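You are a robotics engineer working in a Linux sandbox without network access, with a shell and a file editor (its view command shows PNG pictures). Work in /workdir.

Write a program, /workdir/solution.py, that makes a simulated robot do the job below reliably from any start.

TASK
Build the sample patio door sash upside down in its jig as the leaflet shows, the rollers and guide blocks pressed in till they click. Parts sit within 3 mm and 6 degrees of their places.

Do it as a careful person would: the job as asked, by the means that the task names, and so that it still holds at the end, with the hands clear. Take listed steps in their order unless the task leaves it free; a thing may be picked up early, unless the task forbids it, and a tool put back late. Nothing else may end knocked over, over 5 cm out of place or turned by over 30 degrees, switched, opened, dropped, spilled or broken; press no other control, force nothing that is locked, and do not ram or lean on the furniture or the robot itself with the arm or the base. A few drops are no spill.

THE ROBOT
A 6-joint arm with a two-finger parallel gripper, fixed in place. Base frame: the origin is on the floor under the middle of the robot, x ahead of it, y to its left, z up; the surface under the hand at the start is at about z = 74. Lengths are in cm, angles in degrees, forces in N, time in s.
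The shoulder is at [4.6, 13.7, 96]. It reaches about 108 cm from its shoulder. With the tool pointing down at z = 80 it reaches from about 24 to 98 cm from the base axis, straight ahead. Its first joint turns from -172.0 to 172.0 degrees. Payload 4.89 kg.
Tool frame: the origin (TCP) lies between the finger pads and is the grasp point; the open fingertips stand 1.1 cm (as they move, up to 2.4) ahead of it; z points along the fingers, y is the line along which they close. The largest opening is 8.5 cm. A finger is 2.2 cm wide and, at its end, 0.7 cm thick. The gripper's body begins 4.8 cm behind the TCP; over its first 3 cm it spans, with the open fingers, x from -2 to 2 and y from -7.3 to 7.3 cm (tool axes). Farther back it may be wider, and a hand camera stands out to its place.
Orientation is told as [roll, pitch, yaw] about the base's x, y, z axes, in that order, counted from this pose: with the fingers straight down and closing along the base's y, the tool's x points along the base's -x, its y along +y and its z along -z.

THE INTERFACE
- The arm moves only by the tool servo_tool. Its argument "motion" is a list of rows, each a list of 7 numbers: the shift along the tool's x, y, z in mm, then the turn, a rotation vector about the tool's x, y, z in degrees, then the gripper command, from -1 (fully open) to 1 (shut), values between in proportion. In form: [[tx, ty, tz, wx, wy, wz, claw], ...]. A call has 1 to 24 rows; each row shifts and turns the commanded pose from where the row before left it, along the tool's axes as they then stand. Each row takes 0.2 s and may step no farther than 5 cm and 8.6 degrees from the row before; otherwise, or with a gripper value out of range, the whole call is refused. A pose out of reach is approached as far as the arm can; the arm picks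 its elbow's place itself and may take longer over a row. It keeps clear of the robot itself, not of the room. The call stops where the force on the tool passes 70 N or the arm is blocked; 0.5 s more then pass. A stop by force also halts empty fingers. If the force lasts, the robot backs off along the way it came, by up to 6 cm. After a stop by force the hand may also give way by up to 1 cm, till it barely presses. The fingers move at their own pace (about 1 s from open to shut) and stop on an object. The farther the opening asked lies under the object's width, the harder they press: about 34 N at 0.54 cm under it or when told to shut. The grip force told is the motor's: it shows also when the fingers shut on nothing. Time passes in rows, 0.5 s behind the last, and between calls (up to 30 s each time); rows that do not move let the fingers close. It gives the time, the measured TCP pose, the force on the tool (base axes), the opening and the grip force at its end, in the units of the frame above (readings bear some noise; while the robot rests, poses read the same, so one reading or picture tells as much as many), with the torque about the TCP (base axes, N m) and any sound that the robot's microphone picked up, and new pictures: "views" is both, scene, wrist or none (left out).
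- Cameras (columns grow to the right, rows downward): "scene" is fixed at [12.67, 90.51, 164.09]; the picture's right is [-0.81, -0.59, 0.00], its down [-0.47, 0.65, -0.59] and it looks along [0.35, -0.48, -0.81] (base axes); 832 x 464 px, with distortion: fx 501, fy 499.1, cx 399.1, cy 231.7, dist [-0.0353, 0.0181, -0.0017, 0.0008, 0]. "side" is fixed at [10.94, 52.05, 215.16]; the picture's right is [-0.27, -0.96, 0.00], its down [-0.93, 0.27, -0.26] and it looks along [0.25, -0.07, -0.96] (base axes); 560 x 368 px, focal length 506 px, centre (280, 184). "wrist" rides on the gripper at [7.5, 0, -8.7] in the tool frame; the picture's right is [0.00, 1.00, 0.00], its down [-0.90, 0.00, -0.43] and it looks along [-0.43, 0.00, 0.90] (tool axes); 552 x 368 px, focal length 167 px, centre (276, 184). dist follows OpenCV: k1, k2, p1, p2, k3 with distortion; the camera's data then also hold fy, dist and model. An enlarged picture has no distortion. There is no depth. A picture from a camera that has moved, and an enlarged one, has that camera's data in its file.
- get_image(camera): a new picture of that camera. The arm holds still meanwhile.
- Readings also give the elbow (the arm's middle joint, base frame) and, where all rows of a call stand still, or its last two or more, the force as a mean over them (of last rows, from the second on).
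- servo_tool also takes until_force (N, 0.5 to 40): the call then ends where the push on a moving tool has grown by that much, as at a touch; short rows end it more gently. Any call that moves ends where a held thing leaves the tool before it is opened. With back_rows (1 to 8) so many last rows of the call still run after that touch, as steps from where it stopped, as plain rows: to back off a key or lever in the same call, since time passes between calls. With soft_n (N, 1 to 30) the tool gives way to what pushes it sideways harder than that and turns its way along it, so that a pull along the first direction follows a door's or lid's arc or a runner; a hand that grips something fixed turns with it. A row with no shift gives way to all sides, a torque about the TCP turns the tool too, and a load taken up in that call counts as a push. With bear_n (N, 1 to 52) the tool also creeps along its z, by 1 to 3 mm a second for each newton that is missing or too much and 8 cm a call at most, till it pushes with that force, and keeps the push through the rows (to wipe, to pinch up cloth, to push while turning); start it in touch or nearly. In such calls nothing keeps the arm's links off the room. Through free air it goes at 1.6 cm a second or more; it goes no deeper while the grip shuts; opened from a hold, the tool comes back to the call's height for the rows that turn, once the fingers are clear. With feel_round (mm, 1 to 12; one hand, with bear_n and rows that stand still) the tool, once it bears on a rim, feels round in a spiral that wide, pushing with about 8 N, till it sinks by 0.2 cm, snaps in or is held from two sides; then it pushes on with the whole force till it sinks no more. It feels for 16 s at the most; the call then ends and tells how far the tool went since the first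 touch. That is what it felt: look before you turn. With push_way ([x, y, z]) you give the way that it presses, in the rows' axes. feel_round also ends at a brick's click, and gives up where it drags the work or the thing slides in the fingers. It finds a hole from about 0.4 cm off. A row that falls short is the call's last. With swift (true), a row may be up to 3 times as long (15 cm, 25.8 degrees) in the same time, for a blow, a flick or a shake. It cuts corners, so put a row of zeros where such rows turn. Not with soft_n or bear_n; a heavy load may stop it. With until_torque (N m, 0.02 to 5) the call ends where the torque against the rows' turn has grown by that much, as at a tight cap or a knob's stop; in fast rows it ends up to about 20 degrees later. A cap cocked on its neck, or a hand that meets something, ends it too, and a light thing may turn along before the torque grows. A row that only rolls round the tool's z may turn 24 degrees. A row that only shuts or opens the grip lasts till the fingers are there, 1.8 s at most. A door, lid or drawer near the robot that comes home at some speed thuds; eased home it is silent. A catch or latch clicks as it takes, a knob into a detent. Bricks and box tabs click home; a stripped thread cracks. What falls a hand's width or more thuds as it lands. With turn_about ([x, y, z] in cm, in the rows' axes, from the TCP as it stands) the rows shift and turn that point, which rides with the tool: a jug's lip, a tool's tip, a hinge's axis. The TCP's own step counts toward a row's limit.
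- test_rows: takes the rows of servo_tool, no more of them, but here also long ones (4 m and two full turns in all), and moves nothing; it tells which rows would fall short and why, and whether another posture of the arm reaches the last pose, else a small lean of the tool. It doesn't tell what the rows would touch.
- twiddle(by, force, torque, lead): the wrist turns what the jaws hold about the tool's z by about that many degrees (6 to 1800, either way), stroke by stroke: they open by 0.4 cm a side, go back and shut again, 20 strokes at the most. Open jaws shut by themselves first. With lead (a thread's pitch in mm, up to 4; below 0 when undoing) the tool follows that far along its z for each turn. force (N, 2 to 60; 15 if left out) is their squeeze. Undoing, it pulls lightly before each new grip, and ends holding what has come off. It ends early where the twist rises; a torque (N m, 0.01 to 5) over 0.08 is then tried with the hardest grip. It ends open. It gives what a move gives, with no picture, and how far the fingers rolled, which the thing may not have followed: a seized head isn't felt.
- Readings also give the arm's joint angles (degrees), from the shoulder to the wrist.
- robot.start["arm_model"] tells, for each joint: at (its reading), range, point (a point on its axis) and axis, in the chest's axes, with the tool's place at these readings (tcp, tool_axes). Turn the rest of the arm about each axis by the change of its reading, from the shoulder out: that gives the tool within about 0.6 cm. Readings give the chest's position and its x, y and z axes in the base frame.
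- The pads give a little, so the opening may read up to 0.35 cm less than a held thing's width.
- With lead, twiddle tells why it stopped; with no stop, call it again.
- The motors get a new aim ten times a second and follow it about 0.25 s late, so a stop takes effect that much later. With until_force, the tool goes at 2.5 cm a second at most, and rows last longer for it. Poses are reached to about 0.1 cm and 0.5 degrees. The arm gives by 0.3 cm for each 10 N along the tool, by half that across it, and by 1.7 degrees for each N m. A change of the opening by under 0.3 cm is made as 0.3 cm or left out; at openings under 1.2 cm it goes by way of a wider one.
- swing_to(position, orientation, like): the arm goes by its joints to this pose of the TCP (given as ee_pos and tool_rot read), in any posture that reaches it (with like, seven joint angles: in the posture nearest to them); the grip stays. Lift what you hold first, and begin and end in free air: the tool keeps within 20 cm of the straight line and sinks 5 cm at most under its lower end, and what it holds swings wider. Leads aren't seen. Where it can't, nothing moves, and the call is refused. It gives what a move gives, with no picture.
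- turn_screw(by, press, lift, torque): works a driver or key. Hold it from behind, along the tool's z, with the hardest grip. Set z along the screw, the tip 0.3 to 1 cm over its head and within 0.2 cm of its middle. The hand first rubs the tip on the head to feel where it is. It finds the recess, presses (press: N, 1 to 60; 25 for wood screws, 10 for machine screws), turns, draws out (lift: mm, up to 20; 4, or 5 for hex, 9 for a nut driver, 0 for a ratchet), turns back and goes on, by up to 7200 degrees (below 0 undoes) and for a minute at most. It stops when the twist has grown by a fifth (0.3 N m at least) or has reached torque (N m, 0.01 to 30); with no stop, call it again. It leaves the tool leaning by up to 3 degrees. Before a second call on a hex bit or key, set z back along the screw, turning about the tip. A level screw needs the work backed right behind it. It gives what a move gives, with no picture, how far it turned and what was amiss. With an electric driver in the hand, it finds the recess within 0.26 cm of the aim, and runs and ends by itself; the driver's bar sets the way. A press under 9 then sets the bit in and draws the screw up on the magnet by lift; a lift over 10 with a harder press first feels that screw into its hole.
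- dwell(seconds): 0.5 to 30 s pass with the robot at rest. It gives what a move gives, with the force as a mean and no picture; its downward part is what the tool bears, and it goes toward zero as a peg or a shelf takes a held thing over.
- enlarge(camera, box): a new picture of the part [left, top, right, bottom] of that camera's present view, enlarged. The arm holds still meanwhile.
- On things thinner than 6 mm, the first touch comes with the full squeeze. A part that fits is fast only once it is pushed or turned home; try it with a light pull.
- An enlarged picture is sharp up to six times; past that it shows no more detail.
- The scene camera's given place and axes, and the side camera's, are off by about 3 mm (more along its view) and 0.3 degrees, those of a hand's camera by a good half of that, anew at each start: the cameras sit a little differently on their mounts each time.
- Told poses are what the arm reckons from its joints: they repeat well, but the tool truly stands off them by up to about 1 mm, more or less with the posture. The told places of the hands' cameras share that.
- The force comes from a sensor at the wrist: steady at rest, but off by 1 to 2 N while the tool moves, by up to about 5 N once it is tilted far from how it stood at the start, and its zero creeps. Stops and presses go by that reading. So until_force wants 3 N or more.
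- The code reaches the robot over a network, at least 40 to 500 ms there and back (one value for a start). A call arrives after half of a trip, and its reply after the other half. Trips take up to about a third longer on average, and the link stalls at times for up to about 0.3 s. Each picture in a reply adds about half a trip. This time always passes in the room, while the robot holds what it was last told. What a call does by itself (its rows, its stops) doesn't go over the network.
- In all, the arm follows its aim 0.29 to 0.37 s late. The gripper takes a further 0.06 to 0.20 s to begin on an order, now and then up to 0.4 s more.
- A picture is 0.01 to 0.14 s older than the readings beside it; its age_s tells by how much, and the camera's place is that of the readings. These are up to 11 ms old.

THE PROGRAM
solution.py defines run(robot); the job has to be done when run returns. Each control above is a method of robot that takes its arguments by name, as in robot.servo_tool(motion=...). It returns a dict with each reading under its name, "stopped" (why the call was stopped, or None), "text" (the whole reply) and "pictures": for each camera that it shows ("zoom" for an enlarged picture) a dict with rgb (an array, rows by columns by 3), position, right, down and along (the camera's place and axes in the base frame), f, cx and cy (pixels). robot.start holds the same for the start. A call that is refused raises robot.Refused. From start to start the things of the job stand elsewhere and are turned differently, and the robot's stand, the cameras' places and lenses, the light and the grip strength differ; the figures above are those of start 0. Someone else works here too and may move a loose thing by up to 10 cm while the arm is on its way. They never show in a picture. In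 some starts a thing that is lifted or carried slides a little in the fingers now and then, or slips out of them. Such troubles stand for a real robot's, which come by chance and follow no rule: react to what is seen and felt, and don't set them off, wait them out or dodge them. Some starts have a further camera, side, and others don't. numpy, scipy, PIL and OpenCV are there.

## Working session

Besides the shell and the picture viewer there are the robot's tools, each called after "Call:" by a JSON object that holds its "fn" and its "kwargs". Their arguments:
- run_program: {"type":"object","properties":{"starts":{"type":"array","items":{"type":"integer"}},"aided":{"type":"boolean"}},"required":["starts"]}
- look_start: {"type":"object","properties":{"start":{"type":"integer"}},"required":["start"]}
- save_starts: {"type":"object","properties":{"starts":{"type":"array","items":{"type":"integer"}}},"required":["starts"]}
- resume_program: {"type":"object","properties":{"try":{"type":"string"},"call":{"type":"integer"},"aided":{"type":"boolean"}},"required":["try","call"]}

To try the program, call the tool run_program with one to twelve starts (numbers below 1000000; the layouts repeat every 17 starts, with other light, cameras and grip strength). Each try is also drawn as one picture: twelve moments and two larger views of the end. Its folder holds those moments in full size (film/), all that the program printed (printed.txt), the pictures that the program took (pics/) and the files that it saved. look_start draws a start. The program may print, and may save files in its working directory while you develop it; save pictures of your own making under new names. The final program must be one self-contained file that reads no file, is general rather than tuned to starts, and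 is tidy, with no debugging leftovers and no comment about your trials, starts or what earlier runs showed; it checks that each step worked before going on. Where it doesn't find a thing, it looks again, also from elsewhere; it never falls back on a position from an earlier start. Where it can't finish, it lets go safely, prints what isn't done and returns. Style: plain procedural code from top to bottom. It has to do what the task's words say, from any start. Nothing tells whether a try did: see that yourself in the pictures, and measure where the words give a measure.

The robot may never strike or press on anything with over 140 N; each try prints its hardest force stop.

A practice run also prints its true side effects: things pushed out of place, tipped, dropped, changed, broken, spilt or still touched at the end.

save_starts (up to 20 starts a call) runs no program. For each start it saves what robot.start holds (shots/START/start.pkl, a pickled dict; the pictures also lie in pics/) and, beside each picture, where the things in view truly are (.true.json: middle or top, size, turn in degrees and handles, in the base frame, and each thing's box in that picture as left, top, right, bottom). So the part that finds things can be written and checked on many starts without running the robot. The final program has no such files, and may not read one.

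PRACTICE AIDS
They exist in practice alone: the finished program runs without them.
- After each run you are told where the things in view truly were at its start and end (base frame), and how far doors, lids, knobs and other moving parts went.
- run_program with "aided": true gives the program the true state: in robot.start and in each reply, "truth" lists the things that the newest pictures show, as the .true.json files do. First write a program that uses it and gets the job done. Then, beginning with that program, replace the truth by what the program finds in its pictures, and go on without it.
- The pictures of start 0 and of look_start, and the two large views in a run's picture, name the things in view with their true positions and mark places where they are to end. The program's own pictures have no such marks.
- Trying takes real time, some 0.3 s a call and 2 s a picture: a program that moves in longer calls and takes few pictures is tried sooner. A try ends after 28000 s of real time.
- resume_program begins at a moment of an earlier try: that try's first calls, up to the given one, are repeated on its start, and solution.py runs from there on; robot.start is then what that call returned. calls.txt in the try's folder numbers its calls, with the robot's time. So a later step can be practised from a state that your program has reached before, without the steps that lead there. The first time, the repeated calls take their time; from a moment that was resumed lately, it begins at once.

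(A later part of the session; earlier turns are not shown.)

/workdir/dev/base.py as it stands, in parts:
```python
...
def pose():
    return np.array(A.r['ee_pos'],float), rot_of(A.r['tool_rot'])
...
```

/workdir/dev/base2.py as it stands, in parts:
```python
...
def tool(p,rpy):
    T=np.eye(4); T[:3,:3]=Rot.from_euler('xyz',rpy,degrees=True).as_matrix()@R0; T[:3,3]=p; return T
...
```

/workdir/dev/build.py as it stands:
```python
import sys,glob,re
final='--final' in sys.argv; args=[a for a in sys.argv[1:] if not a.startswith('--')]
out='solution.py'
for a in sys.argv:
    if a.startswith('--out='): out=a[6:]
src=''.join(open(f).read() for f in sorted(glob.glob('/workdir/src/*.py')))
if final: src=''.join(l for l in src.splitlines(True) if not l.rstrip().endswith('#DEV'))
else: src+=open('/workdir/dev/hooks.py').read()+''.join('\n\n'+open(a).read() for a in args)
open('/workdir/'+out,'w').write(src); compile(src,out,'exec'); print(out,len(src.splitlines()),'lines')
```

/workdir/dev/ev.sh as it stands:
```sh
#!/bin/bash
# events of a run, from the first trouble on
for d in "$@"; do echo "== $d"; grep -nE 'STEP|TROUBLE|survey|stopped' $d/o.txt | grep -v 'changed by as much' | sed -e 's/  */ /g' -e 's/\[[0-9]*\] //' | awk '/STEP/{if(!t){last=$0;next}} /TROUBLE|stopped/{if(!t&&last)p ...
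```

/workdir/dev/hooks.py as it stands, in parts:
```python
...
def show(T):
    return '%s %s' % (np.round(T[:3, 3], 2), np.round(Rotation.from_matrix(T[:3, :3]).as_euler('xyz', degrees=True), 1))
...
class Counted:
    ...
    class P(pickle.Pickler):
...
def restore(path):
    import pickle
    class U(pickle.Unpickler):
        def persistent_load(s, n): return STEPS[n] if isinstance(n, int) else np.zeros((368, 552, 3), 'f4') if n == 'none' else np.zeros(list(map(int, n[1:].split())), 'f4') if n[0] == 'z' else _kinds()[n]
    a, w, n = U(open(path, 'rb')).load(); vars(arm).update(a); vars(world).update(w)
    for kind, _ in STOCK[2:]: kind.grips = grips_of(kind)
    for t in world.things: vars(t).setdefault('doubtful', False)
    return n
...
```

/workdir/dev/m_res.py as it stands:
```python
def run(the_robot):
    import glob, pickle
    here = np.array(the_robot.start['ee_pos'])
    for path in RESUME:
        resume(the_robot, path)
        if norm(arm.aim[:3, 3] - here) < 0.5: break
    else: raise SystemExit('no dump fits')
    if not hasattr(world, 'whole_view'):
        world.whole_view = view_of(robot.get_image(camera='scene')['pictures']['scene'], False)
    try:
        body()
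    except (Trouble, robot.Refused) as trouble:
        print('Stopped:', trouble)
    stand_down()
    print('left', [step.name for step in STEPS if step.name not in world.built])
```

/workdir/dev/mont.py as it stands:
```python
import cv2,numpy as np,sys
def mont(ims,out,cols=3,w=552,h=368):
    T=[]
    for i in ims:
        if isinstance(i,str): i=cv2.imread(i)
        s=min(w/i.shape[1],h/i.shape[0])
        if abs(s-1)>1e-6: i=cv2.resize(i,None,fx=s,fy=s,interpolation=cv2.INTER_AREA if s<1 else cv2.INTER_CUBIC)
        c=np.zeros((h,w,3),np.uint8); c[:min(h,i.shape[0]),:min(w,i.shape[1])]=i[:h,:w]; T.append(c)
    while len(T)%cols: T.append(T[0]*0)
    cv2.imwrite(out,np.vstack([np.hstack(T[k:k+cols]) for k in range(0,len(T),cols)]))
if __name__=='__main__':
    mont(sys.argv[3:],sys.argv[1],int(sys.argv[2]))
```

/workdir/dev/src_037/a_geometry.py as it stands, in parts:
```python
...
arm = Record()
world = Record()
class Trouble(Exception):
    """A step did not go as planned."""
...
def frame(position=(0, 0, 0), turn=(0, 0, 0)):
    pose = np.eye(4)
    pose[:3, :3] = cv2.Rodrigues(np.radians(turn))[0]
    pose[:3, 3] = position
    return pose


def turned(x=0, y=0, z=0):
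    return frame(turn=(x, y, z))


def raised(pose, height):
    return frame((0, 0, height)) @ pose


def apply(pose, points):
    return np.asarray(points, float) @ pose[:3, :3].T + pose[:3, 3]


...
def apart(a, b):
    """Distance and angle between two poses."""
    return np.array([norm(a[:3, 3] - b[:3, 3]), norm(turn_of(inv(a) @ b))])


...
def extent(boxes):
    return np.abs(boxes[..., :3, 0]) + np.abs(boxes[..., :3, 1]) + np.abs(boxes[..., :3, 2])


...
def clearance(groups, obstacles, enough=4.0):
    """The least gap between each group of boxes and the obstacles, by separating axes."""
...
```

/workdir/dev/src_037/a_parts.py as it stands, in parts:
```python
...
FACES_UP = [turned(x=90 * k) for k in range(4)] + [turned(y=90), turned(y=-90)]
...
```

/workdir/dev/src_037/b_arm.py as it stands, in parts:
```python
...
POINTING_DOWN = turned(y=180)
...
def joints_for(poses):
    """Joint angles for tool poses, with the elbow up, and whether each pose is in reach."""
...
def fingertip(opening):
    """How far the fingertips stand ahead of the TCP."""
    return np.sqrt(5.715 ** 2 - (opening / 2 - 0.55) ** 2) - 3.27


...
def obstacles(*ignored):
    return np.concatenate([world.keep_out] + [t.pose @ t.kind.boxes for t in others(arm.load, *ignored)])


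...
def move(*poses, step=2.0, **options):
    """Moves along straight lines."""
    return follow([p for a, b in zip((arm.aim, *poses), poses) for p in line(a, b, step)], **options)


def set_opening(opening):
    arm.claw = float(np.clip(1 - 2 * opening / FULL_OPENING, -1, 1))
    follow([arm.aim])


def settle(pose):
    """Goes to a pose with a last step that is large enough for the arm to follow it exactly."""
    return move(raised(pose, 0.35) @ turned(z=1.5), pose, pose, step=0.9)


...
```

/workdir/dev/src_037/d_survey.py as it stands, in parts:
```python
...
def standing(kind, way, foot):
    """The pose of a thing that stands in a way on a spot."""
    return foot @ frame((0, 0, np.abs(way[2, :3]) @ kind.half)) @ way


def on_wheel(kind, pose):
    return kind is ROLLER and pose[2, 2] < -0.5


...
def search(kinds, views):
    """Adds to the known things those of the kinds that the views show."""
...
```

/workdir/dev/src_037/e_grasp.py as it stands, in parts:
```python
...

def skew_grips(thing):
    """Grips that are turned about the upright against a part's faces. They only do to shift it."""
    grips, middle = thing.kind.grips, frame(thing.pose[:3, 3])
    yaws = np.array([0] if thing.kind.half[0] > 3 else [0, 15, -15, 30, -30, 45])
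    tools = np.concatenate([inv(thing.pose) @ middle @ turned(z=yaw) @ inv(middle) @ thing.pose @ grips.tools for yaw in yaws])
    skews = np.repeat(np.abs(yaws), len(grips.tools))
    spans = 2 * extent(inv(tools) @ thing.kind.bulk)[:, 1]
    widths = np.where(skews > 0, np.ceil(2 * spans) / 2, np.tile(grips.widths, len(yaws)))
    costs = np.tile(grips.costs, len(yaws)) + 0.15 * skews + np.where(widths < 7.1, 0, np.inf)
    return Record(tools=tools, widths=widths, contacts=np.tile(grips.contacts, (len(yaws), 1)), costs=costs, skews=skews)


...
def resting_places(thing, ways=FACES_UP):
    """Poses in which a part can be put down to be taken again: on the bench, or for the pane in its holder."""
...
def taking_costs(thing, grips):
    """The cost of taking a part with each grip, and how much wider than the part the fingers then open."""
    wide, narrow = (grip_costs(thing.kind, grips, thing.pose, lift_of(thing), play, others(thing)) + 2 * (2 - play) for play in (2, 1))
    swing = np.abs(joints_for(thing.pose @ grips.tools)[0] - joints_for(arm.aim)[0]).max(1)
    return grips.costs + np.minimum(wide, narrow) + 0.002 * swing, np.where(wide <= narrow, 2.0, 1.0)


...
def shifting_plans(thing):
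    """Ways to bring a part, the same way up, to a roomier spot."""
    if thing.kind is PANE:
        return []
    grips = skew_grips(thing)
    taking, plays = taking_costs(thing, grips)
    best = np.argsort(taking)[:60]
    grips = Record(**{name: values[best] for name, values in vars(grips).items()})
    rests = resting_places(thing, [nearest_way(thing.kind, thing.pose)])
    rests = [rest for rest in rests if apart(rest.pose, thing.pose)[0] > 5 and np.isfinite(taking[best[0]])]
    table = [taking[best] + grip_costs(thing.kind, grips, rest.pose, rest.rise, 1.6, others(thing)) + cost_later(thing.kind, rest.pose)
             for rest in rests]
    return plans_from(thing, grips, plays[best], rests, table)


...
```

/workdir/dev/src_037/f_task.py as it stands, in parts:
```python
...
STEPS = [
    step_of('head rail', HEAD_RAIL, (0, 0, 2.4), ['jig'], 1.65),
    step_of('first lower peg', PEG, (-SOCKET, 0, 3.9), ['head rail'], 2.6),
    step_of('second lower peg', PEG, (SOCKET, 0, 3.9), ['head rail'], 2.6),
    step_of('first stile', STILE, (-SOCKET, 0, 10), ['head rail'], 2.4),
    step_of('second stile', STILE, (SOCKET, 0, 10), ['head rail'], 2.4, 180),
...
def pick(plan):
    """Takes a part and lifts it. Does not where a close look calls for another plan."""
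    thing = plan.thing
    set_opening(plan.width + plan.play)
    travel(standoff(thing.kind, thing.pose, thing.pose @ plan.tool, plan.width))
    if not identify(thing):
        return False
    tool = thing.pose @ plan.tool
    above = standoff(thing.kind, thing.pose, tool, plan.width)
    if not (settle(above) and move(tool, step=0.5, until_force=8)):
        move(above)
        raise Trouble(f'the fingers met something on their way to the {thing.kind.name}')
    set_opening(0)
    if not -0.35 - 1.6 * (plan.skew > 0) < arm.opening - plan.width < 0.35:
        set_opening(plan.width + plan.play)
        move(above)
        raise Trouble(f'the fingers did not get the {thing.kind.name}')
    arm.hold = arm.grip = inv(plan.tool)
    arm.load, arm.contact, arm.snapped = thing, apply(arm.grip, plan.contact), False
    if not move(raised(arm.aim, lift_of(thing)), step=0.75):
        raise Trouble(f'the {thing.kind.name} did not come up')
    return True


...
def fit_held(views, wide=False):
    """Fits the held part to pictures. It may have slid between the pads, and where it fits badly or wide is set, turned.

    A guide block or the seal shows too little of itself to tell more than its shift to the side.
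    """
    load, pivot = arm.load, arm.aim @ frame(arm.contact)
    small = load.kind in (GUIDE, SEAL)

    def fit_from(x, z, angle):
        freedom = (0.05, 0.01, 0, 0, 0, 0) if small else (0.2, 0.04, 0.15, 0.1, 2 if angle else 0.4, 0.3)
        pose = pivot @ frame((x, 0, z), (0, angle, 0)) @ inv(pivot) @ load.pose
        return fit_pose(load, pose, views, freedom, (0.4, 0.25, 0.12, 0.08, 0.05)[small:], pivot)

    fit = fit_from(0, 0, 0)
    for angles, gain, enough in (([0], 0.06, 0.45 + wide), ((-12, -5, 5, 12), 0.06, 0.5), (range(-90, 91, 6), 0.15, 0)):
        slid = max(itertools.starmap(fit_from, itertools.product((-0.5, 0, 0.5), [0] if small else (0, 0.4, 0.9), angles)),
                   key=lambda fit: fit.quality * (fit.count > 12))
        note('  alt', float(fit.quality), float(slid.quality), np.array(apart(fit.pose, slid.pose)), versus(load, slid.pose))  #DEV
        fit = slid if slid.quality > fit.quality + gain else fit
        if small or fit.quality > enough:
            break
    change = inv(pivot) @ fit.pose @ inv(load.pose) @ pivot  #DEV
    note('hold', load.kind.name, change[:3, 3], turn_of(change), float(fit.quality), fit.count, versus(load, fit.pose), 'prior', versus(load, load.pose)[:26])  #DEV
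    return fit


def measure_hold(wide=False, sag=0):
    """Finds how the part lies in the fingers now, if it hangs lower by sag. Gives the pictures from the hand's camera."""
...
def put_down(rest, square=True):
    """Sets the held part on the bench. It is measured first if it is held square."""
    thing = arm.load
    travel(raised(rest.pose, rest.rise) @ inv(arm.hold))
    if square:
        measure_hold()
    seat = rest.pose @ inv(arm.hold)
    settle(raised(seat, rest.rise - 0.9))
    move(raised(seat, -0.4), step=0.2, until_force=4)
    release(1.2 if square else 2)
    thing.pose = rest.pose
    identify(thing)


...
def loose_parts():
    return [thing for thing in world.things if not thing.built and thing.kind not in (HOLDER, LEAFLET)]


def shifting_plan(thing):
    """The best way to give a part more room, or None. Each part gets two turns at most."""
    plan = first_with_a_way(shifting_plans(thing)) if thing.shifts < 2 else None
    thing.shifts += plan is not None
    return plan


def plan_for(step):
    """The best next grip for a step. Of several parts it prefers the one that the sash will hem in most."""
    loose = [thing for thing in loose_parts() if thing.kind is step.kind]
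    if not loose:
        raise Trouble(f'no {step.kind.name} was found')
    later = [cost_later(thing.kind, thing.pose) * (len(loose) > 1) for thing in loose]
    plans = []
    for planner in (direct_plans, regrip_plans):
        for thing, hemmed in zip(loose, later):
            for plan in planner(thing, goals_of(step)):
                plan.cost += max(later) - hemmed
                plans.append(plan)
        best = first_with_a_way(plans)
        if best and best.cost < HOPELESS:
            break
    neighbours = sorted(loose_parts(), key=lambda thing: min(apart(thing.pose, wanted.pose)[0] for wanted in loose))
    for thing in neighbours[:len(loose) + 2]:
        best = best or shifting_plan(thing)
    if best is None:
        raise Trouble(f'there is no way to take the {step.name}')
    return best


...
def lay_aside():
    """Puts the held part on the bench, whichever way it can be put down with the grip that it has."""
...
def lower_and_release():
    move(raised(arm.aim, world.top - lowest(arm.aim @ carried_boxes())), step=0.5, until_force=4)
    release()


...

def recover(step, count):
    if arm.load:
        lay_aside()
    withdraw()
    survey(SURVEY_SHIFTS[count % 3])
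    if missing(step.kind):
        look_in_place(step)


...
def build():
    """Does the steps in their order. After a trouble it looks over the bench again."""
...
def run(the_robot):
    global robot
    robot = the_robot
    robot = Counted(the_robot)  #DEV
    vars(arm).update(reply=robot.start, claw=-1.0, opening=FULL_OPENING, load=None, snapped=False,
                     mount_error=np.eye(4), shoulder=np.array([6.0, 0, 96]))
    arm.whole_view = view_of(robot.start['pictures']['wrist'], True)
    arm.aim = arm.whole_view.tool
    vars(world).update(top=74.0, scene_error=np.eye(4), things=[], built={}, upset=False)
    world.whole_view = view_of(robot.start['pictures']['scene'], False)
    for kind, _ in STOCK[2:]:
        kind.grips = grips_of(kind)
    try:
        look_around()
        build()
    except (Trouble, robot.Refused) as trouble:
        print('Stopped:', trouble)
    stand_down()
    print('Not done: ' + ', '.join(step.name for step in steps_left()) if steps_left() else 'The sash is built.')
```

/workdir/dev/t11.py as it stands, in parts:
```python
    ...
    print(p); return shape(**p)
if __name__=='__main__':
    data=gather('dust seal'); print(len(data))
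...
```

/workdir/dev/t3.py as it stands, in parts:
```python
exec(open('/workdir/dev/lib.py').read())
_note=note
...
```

```bash
cd /workdir && sed -n '140,200p;280,300p' runs/038_start79/o.txt | sed -e 's/  */ /g' | cut -c1-230
```

```text
[28] servo 3 [0.14 0.22] t227.4 [68.44, 32.71, 94.64] [0.0, 0.2, 89.7] F[0.7, 0.3, -0.2] w3.84 
[28] placed first stile [ 0.06 -0.05 0.1 ] [-0.04 0.11 -0.17] 0.89 298 ERR [-0.05 -0.08 0.09] yaw 89.6/90.0 tilt 0.1/0
[28] DUMP 110 first stile built
[29] STEP second stile stile 7.21 pick [90.22 34.11 85.98] [180. 30. 170.7] place [83.45 23.15 85.98] [180. 30. 165.] 4.00 15 False
[29] servo 1 [0.1 0.17] t230.5 [68.44, 32.71, 94.65] [-0.1, 0.2, 89.7] F[0.7, 0.5, -0.7] w6.04 
[29] servo 21 [0.11 0.34] t235.5 [87.76, 34.48, 90.49] [0.0, -30.0, -9.7] F[0.9, 0.5, 1.0] w6.04 
[29] servo 3 [0.11 0.51] t237.1 [87.75, 34.47, 90.5] [0.1, -30.1, -9.9] F[0.8, 0.3, 0.6] w6.04 
[30] look stile [90.78 33.98 79.98] [ 0. 0. 65.7] [167. 125. 5. 19.] 0.82 320 shift [0.04 0.04] ERR [-0.02 -0.02 -0.02] yaw 65.7/66.0 tilt 0.0/0
[30] servo 3 [0.1 0.24] t239.1 [87.71, 34.58, 90.42] [0.0, -30.1, -9.1] F[0.5, 0.2, 1.0] w6.04 
[30] servo 11 {'until_force': 8} [0.12 0.24] t242.2 [90.24, 34.19, 85.95] [0.0, -30.1, -9.1] F[0.7, 1.0, 0.3] w6.04 
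[30] servo 1 [0.09 0.24] t243.8 [90.23, 34.16, 86.01] [0.0, -30.1, -9.1] F[1.2, 0.7, 1.5] w3.2 
[30] servo 2 [0.1 0.24] t245.0 [90.22, 34.17, 87.44] [0.0, -30.1, -9.1] F[0.6, 0.8, -0.6] w3.2 
[30] servo 4 [0.11 0.29] t246.7 [87.45, 28.06, 90.44] [-0.3, -29.9, -9.0] F[1.5, 0.6, 0.1] w3.2 
[30] servo 4 {'until_force': 12} [0.11 0.43] t250.5 [83.46, 23.25, 87.53] [-0.3, -29.7, -14.6] F[1.0, 0.3, 0.1] w3.2 
[30] servo 3 [0.11 0.18] t251.9 [83.46, 23.24, 86.63] [0.2, -30.0, -15.1] F[0.5, -0.4, 1.1] w3.2 
[30] servo 6 {'until_force': 4} [0.12 0.22] t254.1 [83.52, 23.24, 86.0] [0.2, -30.1, -15.1] F[1.2, 0.1, 1.6] w3.2 stopped in row 6: the force on the tool changed by as much as was asked; the commanded pos 
[30] servo 1 [0.12 0.18] t255.5 [83.52, 23.24, 86.0] [0.2, -30.0, -15.1] F[0.9, 0.2, 1.2] w5.16 
[30] servo 7 [0.09 0.28] t257.7 [81.27, 23.82, 90.54] [0.3, -30.1, -15.1] F[1.0, -0.2, 0.6] w5.16 
[30] servo 3 [0.09 0.21] t259.2 [81.25, 23.82, 90.5] [0.2, -30.1, -15.0] F[0.3, 0.3, 0.5] w5.16 
[30] look stile [84.12 23.14 79.98] [ 0. 0. 74.4] [127. 143. 26. 68.] 0.84 234 shift [ 0.18 14.37] ERR [ 0.02 -0.06 -0.02] yaw 74.4/75.0 tilt 0.0/0
[30] DUMP 128 second stile
[30] STEP second stile stile 1.37 pick [84.12 23.14 84.53] [180. -0. 164.4] place [68.47 52.37 88.53] [180. 0. -0.2] 3.20 0.00 True
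[30] servo 1 [0.07 0.18] t261.0 [81.25, 23.82, 90.5] [0.2, -30.1, -15.0] F[0.4, 0.1, 0.5] w5.16 
[30] servo 10 [0.09 0.4 ] t263.9 [84.17, 23.2, 90.87] [-0.4, -0.1, -15.8] F[0.0, 0.9, 0.1] w5.16 
[30] servo 3 [0.1 0.27] t265.4 [84.17, 23.21, 90.87] [-0.3, -0.1, -15.7] F[0.5, -0.5, -0.1] w5.16 
[30] look stile [84.13 23.12 79.98] [ 0. 0. 74.6] [164. 151. -32. 11.] 0.83 310 shift [0.01 0.19] ERR [ 0.03 -0.08 -0.02] yaw 74.6/75.0 tilt 0.0/0
[30] servo 3 [0.05 0.3 ] t267.4 [84.18, 23.12, 90.83] [-0.3, -0.1, -15.6] F[-0.1, 0.3, -0.6] w5.16 
[30] servo 13 {'until_force': 8} [0.08 0.29] t270.9 [84.2, 23.12, 84.51] [-0.3, 0.0, -15.6] F[-0.3, 0.8, -0.1] w5.16 
[30] servo 1 [0.09 0.29] t272.5 [84.21, 23.12, 84.51] [-0.3, 0.0, -15.6] F[0.0, 1.0, -0.1] w3.2 
[30] servo 2 [0.09 0.29] t273.8 [84.21, 23.12, 86.0] [-0.3, 0.0, -15.6] F[0.2, 1.1, -2.4] w3.2 
[30] servo 24 [0.19 0.24] t279.4 [75.38, 42.16, 92.35] [0.0, 0.0, 95.1] F[-0.2, -0.2, -1.8] w3.2 
[30] servo 17 [0.18 0.35] t283.7 [68.61, 52.47, 94.92] [0.1, -0.1, 179.5] F[1.0, -0.3, -1.1] w3.2 
[30] servo 2 {'until_force': 12} [0.19 0.39] t285.5 [68.61, 52.49, 92.96] [0.0, -0.2, 179.5] F[-0.2, 0.4, -0.6] w3.2 
[30] servo 3 [0.18 0.38] t286.9 [68.63, 52.45, 92.92] [0.0, -0.3, 179.6] F[0.2, 1.4, 0.0] w3.2 
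[30] alt 0.56 0.56 [0. 0.] ERR [0.06 0.03 3.7 ] yaw -90.3/-91.0 tilt 1.5/1
[30] hold stile [ 0.26 0. -0.41] [-0.36 -1.16 -0.05] 0.56 287 ERR [0.06 0.03 3.7 ] yaw -90.3/-91.0 tilt 1.5/1 prior ERR [-0.11 0.06 3.29] ya
[30] base head rail [-0. -0.01 0. ] 0.01 0.75 149 ERR [-0.07 -0.04 -0.02] yaw 89.8/-90.0 tilt 0.0/0
[30] servo 1 [0.1 0.31] t288.9 [68.25, 52.42, 92.08] [-0.1, 1.1, 179.6] F[-0.3, 1.0, -0.6] w3.2 
[30] servo 3 [0.54 0.31] t290.3 [68.23, 52.39, 91.86] [-0.5, 1.4, 179.8] F[0.3, -0.4, 8.6] w3.2 
[30] servo 12 {'until_force': 5} [0. 0.] t291.8 [68.26, 52.4, 91.86] [-0.5, 1.4, 179.8] F[0.5, 0.7, 0.8] w3.2 stopped in row 4: the force on the tool changed by as much as was asked; the commanded pos 
[30] ENTRY second stile -1.35
[30] servo 1 [0.1 0.28] t292.9 [68.16, 52.39, 91.93] [-0.4, 1.4, 179.9] F[0.9, 0.7, -1.2] w3.2 
[30] servo 3 [0.09 0.25] t294.3 [68.2, 52.43, 91.97] [-0.3, 1.0, 179.6] F[0.9, 0.6, -0.7] w3.2 
[31] alt 0.53 0.53 [0. 0.] ERR [-0.08 0.06 3.45] yaw -90.4/-91.0 tilt 0.1/1
[32] alt 0.53 0.56 [0.61 1.02] ERR [-0.12 0.06 4.06] yaw -90.1/-91.0 tilt 1.1/1
[32] hold stile [ 0.24 -0. -0.12] [-0.34 -1.18 0.11] 0.53 288 ERR [-0.08 0.06 3.45] yaw -90.4/-91.0 tilt 0.1/1 prior ERR [-0.23 0.09 3.33] ya
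[32] base head rail [-0. 0.01 0. ] 0.02 0.75 146 ERR [-0.08 -0.04 -0.02] yaw 89.8/-90.0 tilt 0.0/0
[32] servo 1 [0.05 0.34] t297.4 [68.19, 52.4, 92.32] [-0.3, 1.0, 179.6] F[0.1, 0.7, -1.1] w3.2 
[32] servo 3 [0.26 0.13] t298.9 [68.22, 52.42, 91.86] [-0.4, 1.1, 179.8] F[0.7, -0.4, 4.5] w3.2 
[32] servo 12 {'until_force': 5} [0.27 0.17] t300.4 [68.23, 52.43, 91.86] [-0.4, 1.0, 179.9] F[0.2, 0.6, 0.8] w3.2 stopped in row 5: the force on the tool changed by as much as was asked; the commanded pos 
[32] ENTRY second stile -1.06
[32] servo 1 [0.21 0.15] t301.5 [68.16, 52.4, 92.5] [-0.3, 1.0, 179.9] F[0.8, 0.4, -1.3] w3.2 
[32] servo 3 [0.22 0.25] t303.0 [68.17, 52.4, 92.52] [-0.3, 1.0, -179.9] F[0.9, -0.2, -0.9] w3.2 
[32] alt 0.47 0.55 [0.67 0.5 ] ERR [-0.02 0.02 3.01] yaw -89.8/-90.0 tilt 0.5/1
[32] hold stile [0.25 0. 0.27] [-0.36 -1.54 0.01] 0.55 295 ERR [-0.02 0.02 3.01] yaw -89.8/-90.0 tilt 0.5/1 prior ERR [-0.17 0.05 3.27] ya
[32] base head rail [-0.02 -0.01 0. ] 0.11 0.75 141 ERR [-0.09 0.06 -0.02] yaw 89.9/-90.0 tilt 0.0/0
[32] servo 1 [0.16 0.38] t304.9 [68.2, 52.35, 92.65] [-0.4, 1.6, 179.6] F[0.6, 1.4, -0.9] w3.2 
[32] servo 3 [0.13 0.46] t306.3 [68.16, 52.33, 92.02] [-0.6, 1.8, 179.7] F[-0.1, 2.3, 0.2] w3.2 
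[32] servo 12 {'until_force': 5} [0.15 0.4 ] t308.1 [68.18, 52.35, 91.89] [-0.6, 1.7, 179.7] F[0.5, 1.1, 1.3] w3.2 stopped in row 6: the force on the tool changed by as much as was asked; the commanded pos 
[32] ENTRY second stile -0.70
[32] servo 2 [0.15 0.41] t309.4 [68.18, 52.32, 92.61] [-0.5, 1.8, 179.7] F[0.2, 1.5, -0.9] w3.2 
[42] hold stile [ 0.26 -0.01 -0.29] [-0.3 -1.17 -0.01] 0.56 303 ERR [-0.06 -0.03 3.65] yaw -89.8/-90.0 tilt 0.1/1 prior ERR [-0.23 -0.02 3.35] ya
[42] base head rail [ 0. -0. 0.] 0.04 0.77 175 ERR [-0.12 0.05 -0.02] yaw 90.1/-90.0 tilt 0.0/0
[42] servo 1 [0.07 0.11] t378.8 [68.23, 52.52, 92.19] [-0.3, 1.1, 180.0] F[-0.4, -0.7, -0.5] w3.2 
[42] servo 3 [0.43 0.17] t380.3 [68.25, 52.5, 91.86] [-0.3, 1.1, 179.9] F[0.6, -0.9, 7.6] w3.2 
[42] servo 12 {'until_force': 5} [0.43 0.17] t381.8 [68.28, 52.5, 91.86] [-0.3, 1.1, 179.9] F[1.1, 0.1, 1.2] w3.2 stopped in row 4: the force on the tool changed by as much as was asked; the commanded pos 
[42] ENTRY second stile -1.23
[42] servo 1 [0.36 0.17] t382.8 [68.27, 52.52, 92.49] [-0.3, 1.1, 179.9] F[-0.1, 0.4, -1.3] w3.2 
[42] TROUBLE the second stile would not go in
[42] DUMP 224 second stile upset
[42] servo 24 [0.45 0.26] t388.6 [75.04, 42.01, 92.23] [-0.4, -0.6, 63.4] F[-0.1, 1.0, -0.5] w3.2 
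[42] servo 24 [0.45 0.4 ] t394.2 [80.32, 29.59, 89.7] [0.4, 0.7, -63.7] F[-0.2, 0.7, -1.0] w3.2 
[42] servo 6 [0.41 0.35] t396.3 [81.08, 26.89, 89.14] [-0.5, 0.9, -90.1] F[0.6, 1.0, -0.2] w3.2 
[42] servo 3 {'until_force': 12} [0. 0.] t398.9 [82.98, 24.32, 87.87] [-0.6, 1.0, -90.0] F[0.9, -0.5, 0.7] w3.2 stopped in row 2: the force on the tool changed by as much as was asked; the commanded pos 
[42] TROUBLE the arm was stopped on its way
[42] DUMP 228 second stile upset
[42] servo 2 {'until_force': 12} [0.21 0.36] t400.5 [83.15, 24.08, 87.86] [-0.8, 1.3, -90.0] F[0.9, -0.6, 2.2] w3.2 stopped in row 1: the force on the tool changed by as much as was asked; the commanded pos 
[42] TROUBLE the arm was stopped on its way
[42] DUMP 229 second stile upset
[42] servo 2 {'until_force': 12} [0.18 0.15] t402.0 [83.17, 24.15, 87.84] [-0.6, 0.9, -90.1] F[0.9, -1.3, 2.6] w3.2 stopped in row 1: the force on the tool changed by as much as was asked; the commanded pos 
[42] TROUBLE the arm was stopped on its way
[42] DUMP 230 second stile upset
```

```bash
cd /workdir && W=200 N=16 dev/ev.sh runs/038_start67; cat > dev/t12.py <<'E'
import sys,re,glob,collections,numpy as np
Q=collections.defaultdict(list)
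for d in sys.argv[1:]:
    for l in open(d+'/o.txt'):
        m=re.search(r'hold (.*?) \[.*?\] \[.*?\] ([\d.]+) (\d+) ERR \[(.*?)\].*prior ERR \[(.*?)\]',l)
        if m: Q[m[1]].append((float(m[2]),np.linalg.norm(np.array(m[4].split(),float)),np.linalg.norm(np.array(m[5].split(),float)),d[5:]))
for k,v in Q.items():
    q=np.array([x[0] for x in v if x[1]<0.45]); print(k,len(v),'q pct',np.percentile(q,[2,10,50,90]).round(2),'slides',sorted([round(float(x[2]),1) for x in v if x[2]>0.45])[::-1][:14])
E
python3 dev/t12.py runs/03[3458]_start*
```

```text
== runs/038_start67
144:STEP second stile stile 1.09 pick [74.11 -0.07 84.51] [ 180. 0. -176.] place [63.44 47.45 88.51] [ 180. 0. -179.9] 3.20 0.00 True
153:servo 21 [0.09 0.24] t256.2 [72.32, 16.28, 91.39] [-0.2, 0.0, 3.0] F[0.2, -0.1, 0.1] w0.0 stopped in row 9: the held thing left the tool; the commanded pose is now the measured one 
155:TROUBLE the stile slipped out of the fingers
167:survey: missing [] []
169:STEP second stile stile 12.26 pick [71.12 14.27 77.66] [-180. -0. 93.3] place [50. 52. 77.66] [180. 0. 120.] 2.60 0.00 False
179:servo 24 [0.05 0.36] t318.0 [60.32, 37.88, 99.31] [0.3, 0.0, -69.6] F[0.2, 0.0, 0.1] w0.0 stopped in row 21: the held thing left the tool; the commanded pose is now the measured on heard: thud
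181:TROUBLE the stile slipped out of the fingers
201:survey: missing [] []
203:STEP second stile stile 4.92 pick [53.32 39.2 79.49] [-174.6 25.3 165.5] place [62.42 47.45 84.99] [180. -45. 0.1] 3.20 0.00 True
214:servo 13 [0.05 0.86] t398.6 [56.03, 41.9, 89.4] [-24.8, 34.1, 137.6] F[-0.1, -0.3, -0.6] w0.0 stopped in row 6: the held thing left the tool; the commanded pose is now the measured one 
216:TROUBLE the stile slipped out of the fingers
228:survey: missing [] []
230:STEP second stile stile 15.30 pick [54.57 35.25 77.91] [180. 0. 115.9] place [51.25 49.83 77.91] [180. -0. 120.] 3.20 0.00 False
251:STEP second stile stile 6.73 pick [49.46 52.82 77.04] [180. 30. 120.] place [61.67 47.45 84.99] [180. -60. 0.1] 3.20 0.00 True
262:servo 24 [0.14 0.46] t498.9 [53.52, 53.23, 83.87] [-15.5, -25.3, -4.7] F[0.7, -0.1, 0.6] w0.0 stopped in row 13: the held thing left the tool; the commanded pose is now the measured on 
264:TROUBLE the stile slipped out of the fingers
head rail 16 q pct [0.65 0.66 0.74 0.79] slides [0.9]
corner peg 63 q pct [0.7  0.77 0.82 0.89] slides []
stile 45 q pct [0.72 0.78 0.85 0.92] slides [3.4, 3.3, 3.3, 3.3, 3.3, 3.3, 3.3, 3.3, 3.3, 3.3, 3.3, 3.3, 1.4]
pane 43 q pct [0.44 0.67 0.71 0.83] slides [0.5]
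roller rail 16 q pct [0.66 0.7  0.76 0.82] slides [0.6]
roller 37 q pct [0.68 0.72 0.83 0.87] slides []
guide block 29 q pct [0.5  0.54 0.64 0.74] slides []
dust seal 15 q pct [0.43 0.46 0.58 0.67] slides []
```

```bash
cd /workdir && python3 - <<'E'
import re
def sub(f,a,b):
    s=open(f).read(); assert s.count(a)==1,(f,a,s.count(a)); open(f,'w').write(s.replace(a,b))
T='src/f_task.py'; G='src/e_grasp.py'
# long slides
sub(T,'''    fit = fit_from(0, 0, 0)
    for angles, gain, enough in (([0], 0.06, 0.45 + wide), ((-12, -5, 5, 12), 0.06, 0.5), (range(-90, 91, 6), 0.15, 0)):
        slid = max(itertools.starmap(fit_from, itertools.product((-0.5, 0, 0.5), [0] if small else (0, 0.4, 0.9), angles)),
                   key=lambda fit: fit.quality * (fit.count > 12))
''','''    near = list(itertools.product((-0.5, 0, 0.5), [0] if small else (0, 0.4, 0.9)))
    far = [length * arm.down[::2] for length in np.arange(0.9, 1.5 + 2 * (fingertip(arm.opening) - arm.contact[2]), 0.4)]
    fit = fit_from(0, 0, 0)
    for shifts, angles, gain, enough in ((near, [0], 0.06, 0.68), (far, [0], 0.1, 0.45 + wide),
                                         (near + far, (-12, -5, 5, 12), 0.06, 0.5), (near, range(-90, 91, 6), 0.15, 0)):
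        slid = max((fit_from(*shift, angle) for shift in shifts for angle in angles), key=lambda fit: fit.quality * (fit.count > 12))
''')
sub(T,'''        if small or fit.quality > enough:
            break
''','''        if small or fit.quality > max(enough, 0.68 * wide):
            break
''') if False else None
sub(T,'''    if not (settle(above) and move(tool, step=0.5, until_force=8)):
        move(above)
        raise Trouble(f'the fingers met something on their way to the {thing.kind.name}')
    set_opening(0)
    if not -0.35 - 1.6 * (plan.skew > 0) < arm.opening - plan.width < 0.35:
        set_opening(plan.width + plan.play)
        move(above)
        raise Trouble(f'the fingers did not get the {thing.kind.name}')
    arm.hold = arm.grip = inv(plan.tool)
    arm.load, arm.contact, arm.snapped = thing, apply(arm.grip, plan.contact), False
''','''    arrived = settle(above) and move(tool, step=0.5, until_force=8)
    if arrived:
        set_opening(0)
    widest = max(plan.width, 2 * extent(inv(plan.tool) @ thing.kind.bulk)[1])
    if not (arrived and plan.width - 0.35 - 1.6 * (plan.skew > 0) < arm.opening < widest + 0.35):
        world.failed_grips.append(tool)
        set_opening(plan.width + plan.play)
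        move(above)
        raise Trouble(f'the fingers did not get {"hold of" if arrived else "through to"} the {thing.kind.name}')
    arm.hold = arm.grip = inv(plan.tool)
    arm.load, arm.contact, arm.down, arm.snapped = thing, apply(arm.grip, plan.contact), -tool[2, :3], False
''')
sub(T,"things=[], built={}, upset=False)","things=[], built={}, failed_grips=[], upset=False)")
sub(G,'''    swing = np.abs(joints_for(thing.pose @ grips.tools)[0] - joints_for(arm.aim)[0]).max(1)
    return grips.costs + np.minimum(wide, narrow) + 0.002 * swing, np.where(wide <= narrow, 2.0, 1.0)
''','''    tools = thing.pose @ grips.tools
    costs = grips.costs + np.minimum(wide, narrow) + 0.002 * np.abs(joints_for(tools)[0] - joints_for(arm.aim)[0]).max(1)
    for failed in world.failed_grips:
        change = np.abs(inv(failed) @ tools)
        costs += 4 * ((change[:, :3, 3].max(1) < 1.5) & (change[:, 1, 1] > 0.9) & (change[:, 2, 2] > 0.9))
    return costs, np.where(wide <= narrow, 2.0, 1.0)
''')
sub(G,'''def skew_grips(thing):
    """Grips that are turned about the upright against a part's faces. They only do to shift it."""
    grips, middle = thing.kind.grips, frame(thing.pose[:3, 3])
    yaws = np.array([0] if thing.kind.half[0] > 3 else [0, 15, -15, 30, -30, 45])
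    tools = np.concatenate([inv(thing.pose) @ middle @ turned(z=yaw) @ inv(middle) @ thing.pose @ grips.tools for yaw in yaws])
    skews = np.repeat(np.abs(yaws), len(grips.tools))
    spans = 2 * extent(inv(tools) @ thing.kind.bulk)[:, 1]
    widths = np.where(skews > 0, np.ceil(2 * spans) / 2, np.tile(grips.widths, len(yaws)))
    costs = np.tile(grips.costs, len(yaws)) + 0.15 * skews + np.where(widths < 7.1, 0, np.inf)
    return Record(tools=tools, widths=widths, contacts=np.tile(grips.contacts, (len(yaws), 1)), costs=costs, skews=skews)
''','''def rough_grips(thing):
    """Grips that only do to shift a part: near the ends of a rail, or turned about the upright against a smaller part's faces."""
    grips = thing.kind.grips
    offsets, yaws = np.array([(x, 0) for x in (0, -6.5, 6.5)] if thing.kind.half[0] > 3 else [(0, a) for a in (0, 15, -15, 30, -30, 45)]).T
    changes = [frame((offset, 0, 0), yaw * thing.pose[2, :3]) for offset, yaw in zip(offsets, yaws)]
    tools = np.concatenate([change @ grips.tools for change in changes])
    contacts = np.concatenate([apply(change, grips.contacts) for change in changes])
    skews = np.repeat(np.abs(yaws), len(grips.tools))
    spans = 2 * extent(inv(tools) @ thing.kind.bulk)[:, 1]
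    widths = np.where(skews > 0, np.ceil(2 * spans) / 2, np.tile(grips.widths, len(yaws)))
    costs = np.tile(grips.costs, len(yaws)) + 0.15 * skews + np.where(widths < 7.1, 0, np.inf)
    return Record(tools=tools, widths=widths, contacts=contacts, costs=costs, skews=skews)
''')
sub(G,"grips = skew_grips(thing)","grips = rough_grips(thing)")
sub(T,'''    neighbours = sorted(loose_parts(), key=lambda thing: min(apart(thing.pose, wanted.pose)[0] for wanted in loose))
    for thing in neighbours[:len(loose) + 2]:
        best = best or shifting_plan(thing)
''','''    parts = loose_parts()
    gaps = clearance(np.array([t.pose @ t.kind.bulk[None] for t in parts]), np.array([t.pose @ t.kind.bulk for t in loose]), 8)
    for k in np.argsort(gaps)[:(gaps < 8).sum()]:
        best = best or shifting_plan(parts[k])
''')
sub(T,'''    thing = arm.load
    for rest in sorted(resting_places(thing)''','''    thing = arm.load
    move(raised(arm.aim, 3), step=1, until_force=12)
    measure_hold(wide=True)
    for rest in sorted(resting_places(thing)''')
sub(T,'''def recover(step, count):
    if arm.load:
        lay_aside()
''','''def recover(step, count):
    if arm.load and count > 4:
        lower_and_release()
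    if arm.load:
        lay_aside()
''')
E
sed -i "s/for t in world.things: vars(t).setdefault('doubtful', False)/vars(world).setdefault('failed_grips', []); vars(arm).setdefault('down', np.array([0,0,1.]))/" dev/hooks.py
grep -n "def fit_held" -A32 src/f_task.py; grep -n DUMP runs/038_start79/o.txt | head -12 | tail -4
```

```text
107:def fit_held(views, wide=False):
108-    """Fits the held part to pictures. It may have slid between the pads, and where it fits badly or wide is set, turned.
109-
110-    A guide block or the seal shows too little of itself to tell more than its shift to the side.
111-    """
112-    load, pivot = arm.load, arm.aim @ frame(arm.contact)
113-    small = load.kind in (GUIDE, SEAL)
114-
115-    def fit_from(x, z, angle):
116-        freedom = (0.05, 0.01, 0, 0, 0, 0) if small else (0.2, 0.04, 0.15, 0.1, 2 if angle else 0.4, 0.3)
117-        pose = pivot @ frame((x, 0, z), (0, angle, 0)) @ inv(pivot) @ load.pose
118-        return fit_pose(load, pose, views, freedom, (0.4, 0.25, 0.12, 0.08, 0.05)[small:], pivot)
119-
120-    near = list(itertools.product((-0.5, 0, 0.5), [0] if small else (0, 0.4, 0.9)))
121-    far = [length * arm.down[::2] for length in np.arange(0.9, 1.5 + 2 * (fingertip(arm.opening) - arm.contact[2]), 0.4)]
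122-    fit = fit_from(0, 0, 0)
123-    for shifts, angles, gain, enough in ((near, [0], 0.06, 0.68), (far, [0], 0.1, 0.45 + wide),
124-                                         (near + far, (-12, -5, 5, 12), 0.06, 0.5), (near, range(-90, 91, 6), 0.15, 0)):
125-        slid = max((fit_from(*shift, angle) for shift in shifts for angle in angles), key=lambda fit: fit.quality * (fit.count > 12))
126-        note('  alt', float(fit.quality), float(slid.quality), np.array(apart(fit.pose, slid.pose)), versus(load, slid.pose))  #DEV
127-        fit = slid if slid.quality > fit.quality + gain else fit
128-        if small or fit.quality > enough:
129-            break
130-    change = inv(pivot) @ fit.pose @ inv(load.pose) @ pivot  #DEV
131-    note('hold', load.kind.name, change[:3, 3], turn_of(change), float(fit.quality), fit.count, versus(load, fit.pose), 'prior', versus(load, load.pose)[:26])  #DEV
132-    return fit
133-
134-
135-def measure_hold(wide=False, sag=0):
136-    """Finds how the part lies in the fingers now, if it hangs lower by sag. Gives the pictures from the hand's camera."""
137-    load = arm.load
138-    load.pose = arm.aim @ arm.hold
139-    views = close_ups(load)
300:[42] DUMP 230 second stile upset
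303:[42] DUMP 231 second stile upset
306:[42] DUMP 232 second stile upset
309:[43] DUMP 233 second stile upset
```

```bash
cd /workdir && sed -i 's/((near, \[0\], 0.06, 0.68), (far/((near, [0], 0.06, 0.68 + wide), (far/' src/f_task.py && cat > /tmp/m.py <<'E'
RESUME=['/workdir/runs/038_start79/s_224.pkl','/workdir/runs/038_start77/s_393.pkl','/workdir/runs/038_start79/s_128.pkl']
def body():
    n=len(world.built)
    global steps_left
    old=steps_left
    steps_left=lambda: old() if len(world.built)==n else []
    build()
E
python3 dev/build.py dev/m_res.py /tmp/m.py; cp /tmp/m.py dev/m_one.py
```

```text
solution.py 1964 lines
```

Call:
{"fn": "resume_program", "kwargs": {"try": "038_start79", "call": 224, "aided": true}}

```text
start 79: the program ran to its end; ended at 484 s after 59 calls; force stops 0; side effects: none; picture: runs/039_start79/film.png
truly, at the start (base frame, cm): head rail middle [54.1, 70.6, 75.6], turned -91.0 degrees; corner peg middle [66.6, 79.9, 76.5], turned 123.0 degrees; corner peg middle [77.2, 55.6, 76.5], turned 80.0 degrees; corner peg middle [49.4, 59.4, 76.5], turned -90.0 degrees; corner peg middle [71.9, 81.1, 76.5], turned 69.0 degrees; sash stile middle [61.6, 7.3, 80.0], turned 117.0 degrees; sash stile middle [90.8, 34.0, 80.0], turned 66.0 degrees; acrylic pane middle [63.6, 68.2, 81.5], turned -122.0 degrees; roller rail middle [55.7, 44.8, 76.2], turned -106.0 degrees; dust seal middle [56.2, 11.2, 75.2], turned 8.0 degrees; sash roller middle [70.9, 21.4, 74.7], turned -61.0 degrees; guide block middle [62.1, 20.4, 75.1], turned -2.0 degrees; sash roller middle [81.0, 37.1, 74.7], turned 100.0 degrees; guide block middle [72.8, 15.4, 75.1], turned -70.0 degrees; oil bottle middle [77.0, -4.3, 78.9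], turned -90.0 degrees
truly, at the end (base frame, cm): head rail middle [68.5, 42.5, 76.4], turned -90.0 degrees; corner peg middle [66.6, 79.9, 76.5], turned 123.0 degrees; corner peg middle [68.4, 32.5, 77.9], turned 90.0 degrees; corner peg middle [68.5, 52.4, 77.9], turned -90.0 degrees; corner peg middle [71.9, 81.1, 76.5], turned 69.0 degrees; sash stile middle [68.5, 32.5, 84.0], turned 90.0 degrees; sash stile middle [68.4, 52.4, 84.0], turned -90.0 degrees; acrylic pane middle [63.6, 68.2, 81.5], turned -122.0 degrees; roller rail middle [55.7, 44.8, 76.2], turned -106.0 degrees; dust seal middle [56.2, 11.2, 75.2], turned 8.0 degrees; sash roller middle [70.9, 21.4, 74.7], turned -61.0 degrees; guide block middle [62.1, 20.4, 75.1], turned -2.0 degrees; sash roller middle [81.0, 37.1, 74.7], turned 100.0 degrees; guide block middle [72.8, 15.4, 75.1], turned -70.0 degrees; leaflet middle [87.7, 63.4, 88.7], turned -90.0 degrees; pane holder middle [63.8, 68.0, 75.5], turned -122.0 degrees
left ['pane', 'first upper peg', 'second upper peg', 'roller rail', 'first roller', 'second roller', 'first guide block', 'second guide block', 'dust seal']
```

Call:
{"fn": "resume_program", "kwargs": {"try": "038_start77", "call": 393, "aided": true}}

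```text
start 77: the program ran to its end; ended at 845 s after 32 calls; force stops 0; side effects: none; picture: runs/040_start77/film.png
truly, at the start (base frame, cm): head rail middle [48.4, 43.7, 75.6], turned 90.0 degrees; corner peg middle [58.9, 60.5, 76.5], turned -52.0 degrees; corner peg middle [55.2, 70.6, 76.5], turned 152.0 degrees; corner peg middle [49.4, 74.1, 76.5], turned 155.0 degrees; corner peg middle [54.2, 63.8, 76.5], turned 54.0 degrees; sash stile middle [69.4, 22.1, 80.0], turned -55.0 degrees; sash stile middle [66.3, 10.9, 80.0], turned -177.0 degrees; acrylic pane middle [66.0, 64.1, 81.5], turned -97.0 degrees; roller rail middle [53.6, 40.1, 76.2], turned -88.0 degrees; dust seal middle [76.6, 8.0, 75.2], turned -166.0 degrees; sash roller middle [56.0, 18.3, 74.7], turned -135.0 degrees; guide block middle [74.1, 14.4, 75.1], turned 105.0 degrees; sash roller middle [78.1, 26.3, 74.7], turned -130.0 degrees; guide block middle [53.7, 11.2, 75.1], turned 37.0 degrees; oil bottle middle [72.0, -9.3, 78.9], turned -90.0 degrees; track brush middle [68.7, -15.3, 78.3], turned -90.0 degrees
truly, at the end (base frame, cm): head rail middle [63.5, 37.6, 76.4], turned 90.0 degrees; corner peg middle [63.4, 27.7, 89.9], turned -91.0 degrees; corner peg middle [63.6, 47.4, 89.9], turned 89.0 degrees; corner peg middle [63.5, 27.7, 77.9], turned 91.0 degrees; corner peg middle [63.6, 47.4, 77.9], turned 0.0 degrees; sash stile middle [63.5, 47.5, 84.0], turned -90.0 degrees; sash stile middle [63.5, 27.7, 84.0], turned 91.0 degrees; acrylic pane middle [63.5, 37.6, 83.9], turned -90.0 degrees; roller rail middle [63.5, 37.6, 92.2], turned -91.0 degrees; dust seal middle [76.6, 8.0, 75.2], turned -166.0 degrees; sash roller middle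 [63.4, 32.1, 93.9], turned 89.0 degrees; guide block middle [74.1, 14.4, 75.1], turned 105.0 degrees; sash roller middle [63.6, 43.1, 93.9], turned 90.0 degrees; guide block middle [53.7, 11.2, 75.1], turned 37.0 degrees; leaflet middle [81.7, 55.8, 88.7], turned -92.0 degrees; pane holder middle [66.3, 64.1, 75.5], turned -97.0 degrees
left ['first guide block', 'second guide block', 'dust seal']
```

```bash
cd /workdir && nproc && cat > dev/t13.py <<'E'
# planner coverage: random resting poses near the sash
exec(open('/workdir/dev/lib.py').read())
import multiprocessing as mp, re, time
def dumps(tag):
    out=[]
    for d in sorted(glob.glob('/workdir/runs/03[58]_start*')):
        m=re.search(r'DUMP (\d+) '+tag,open(d+'/o.txt').read())
        if m: out.append(d+'/s_%03d.pkl'%int(m[1]))
    return out
def case(a):
    name,seed=a; rng=np.random.default_rng(seed)
    i=[s.name for s in STEPS].index(name); step=STEPS[i]; kind=step.kind
    D=dumps(STEPS[i-1].name+' built'); path=D[seed%len(D)]; restore(path)
    thing=[t for t in world.things if t.kind is kind and not t.built][0]
    arm.aim=frame(world.jig.pose[:3,3]+[-15,0,30])@POINTING_DOWN
    ways=[w for w in FACES_UP if not on_wheel(kind,w) and (np.abs(w[:3,:3])@kind.half)[:2].min()/(np.abs(w[:3,:3])@kind.half)[2]>0.35]
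    while True:
        p=world.jig.pose[:3,3]+[rng.uniform(-16,16),rng.uniform(-26,26),0]
        yaw=rng.uniform(0,360) if kind.half[0]<3 else 90+rng.normal(0,25)
        pose=standing(kind,ways[rng.integers(len(ways))],frame(p,(0,0,yaw)))
        if clearance((pose@kind.boxes)[None],obstacles(thing))[0]>0.02: break
    thing.pose=pose; thing.shifts=0
    for t in loose_parts():
        if t.kind is kind and t is not thing: t.built=True
    t0=time.process_time()
    try: pl=plan_for(step); r='%s %.1f'%('other' if pl.thing is not thing else 'final' if pl.goal.final else 'rest',pl.cost)
    except Trouble as e: r='NONE'
    return name,seed,r,show(frame(-world.jig.pose[:3,3])@pose),round(time.process_time()-t0,1),path[14:-10]
if __name__=='__main__':
    names=sys.argv[2:]; n=int(sys.argv[1])
    with mp.Pool(os.cpu_count()) as P: R=P.map(case,[(k,s) for k in names for s in range(n)],1)
    for k in names:
        r=[x for x in R if x[0]==k]; print(k,collections.Counter(x[2].split()[0] for x in r),'max cpu',max(x[4] for x in r))
        for x in r:
            if x[2]=='NONE' or float(x[2].split()[1])>24: print('   ',*x[1:])
E
export OMP_NUM_THREADS=1 OPENBLAS_NUM_THREADS=1; time python3 dev/t13.py 60 'roller rail' 'second roller'
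```

```text
2
roller rail Counter({'rest': 47, 'final': 12, 'NONE': 1}) max cpu 3.5
    14 rest 24.4 [ 15.08 -10.47   2.2 ] [180.    0.  132.4] 2.3 038_start80
    26 rest 24.7 [10.02  2.51  2.2 ] [180.    0.   88.2] 3.1 038_start76
    35 NONE [-10.79  24.91   1.3 ] [-90.    0.  142.4] 0.2 035_start56
second roller Counter({'final': 46, 'rest': 9, 'NONE': 5}) max cpu 5.1
    0 NONE [7.34 2.27 1.85] [  0.    0.  -23.4] 0.8 035_start51
    5 NONE [ 9.76 16.01  0.7 ] [  90.     0.  -174.5] 0.4 035_start56
    6 NONE [15.6  6.9  0.7] [  90.     0.  -117.2] 0.7 035_start57
    16 rest 24.1 [  3.89 -24.87   0.7 ] [ 90.    0.  -45.1] 4.9 035_start52
    40 NONE [ 7.36 10.06  1.85] [  0.    0.  -20.9] 0.9 038_start75
    50 NONE [ 9.2  17.35  1.85] [   0.     0.  -162.8] 0.4 035_start56
real	3m15.321s
user	6m22.448s
sys	0m0.555s
```

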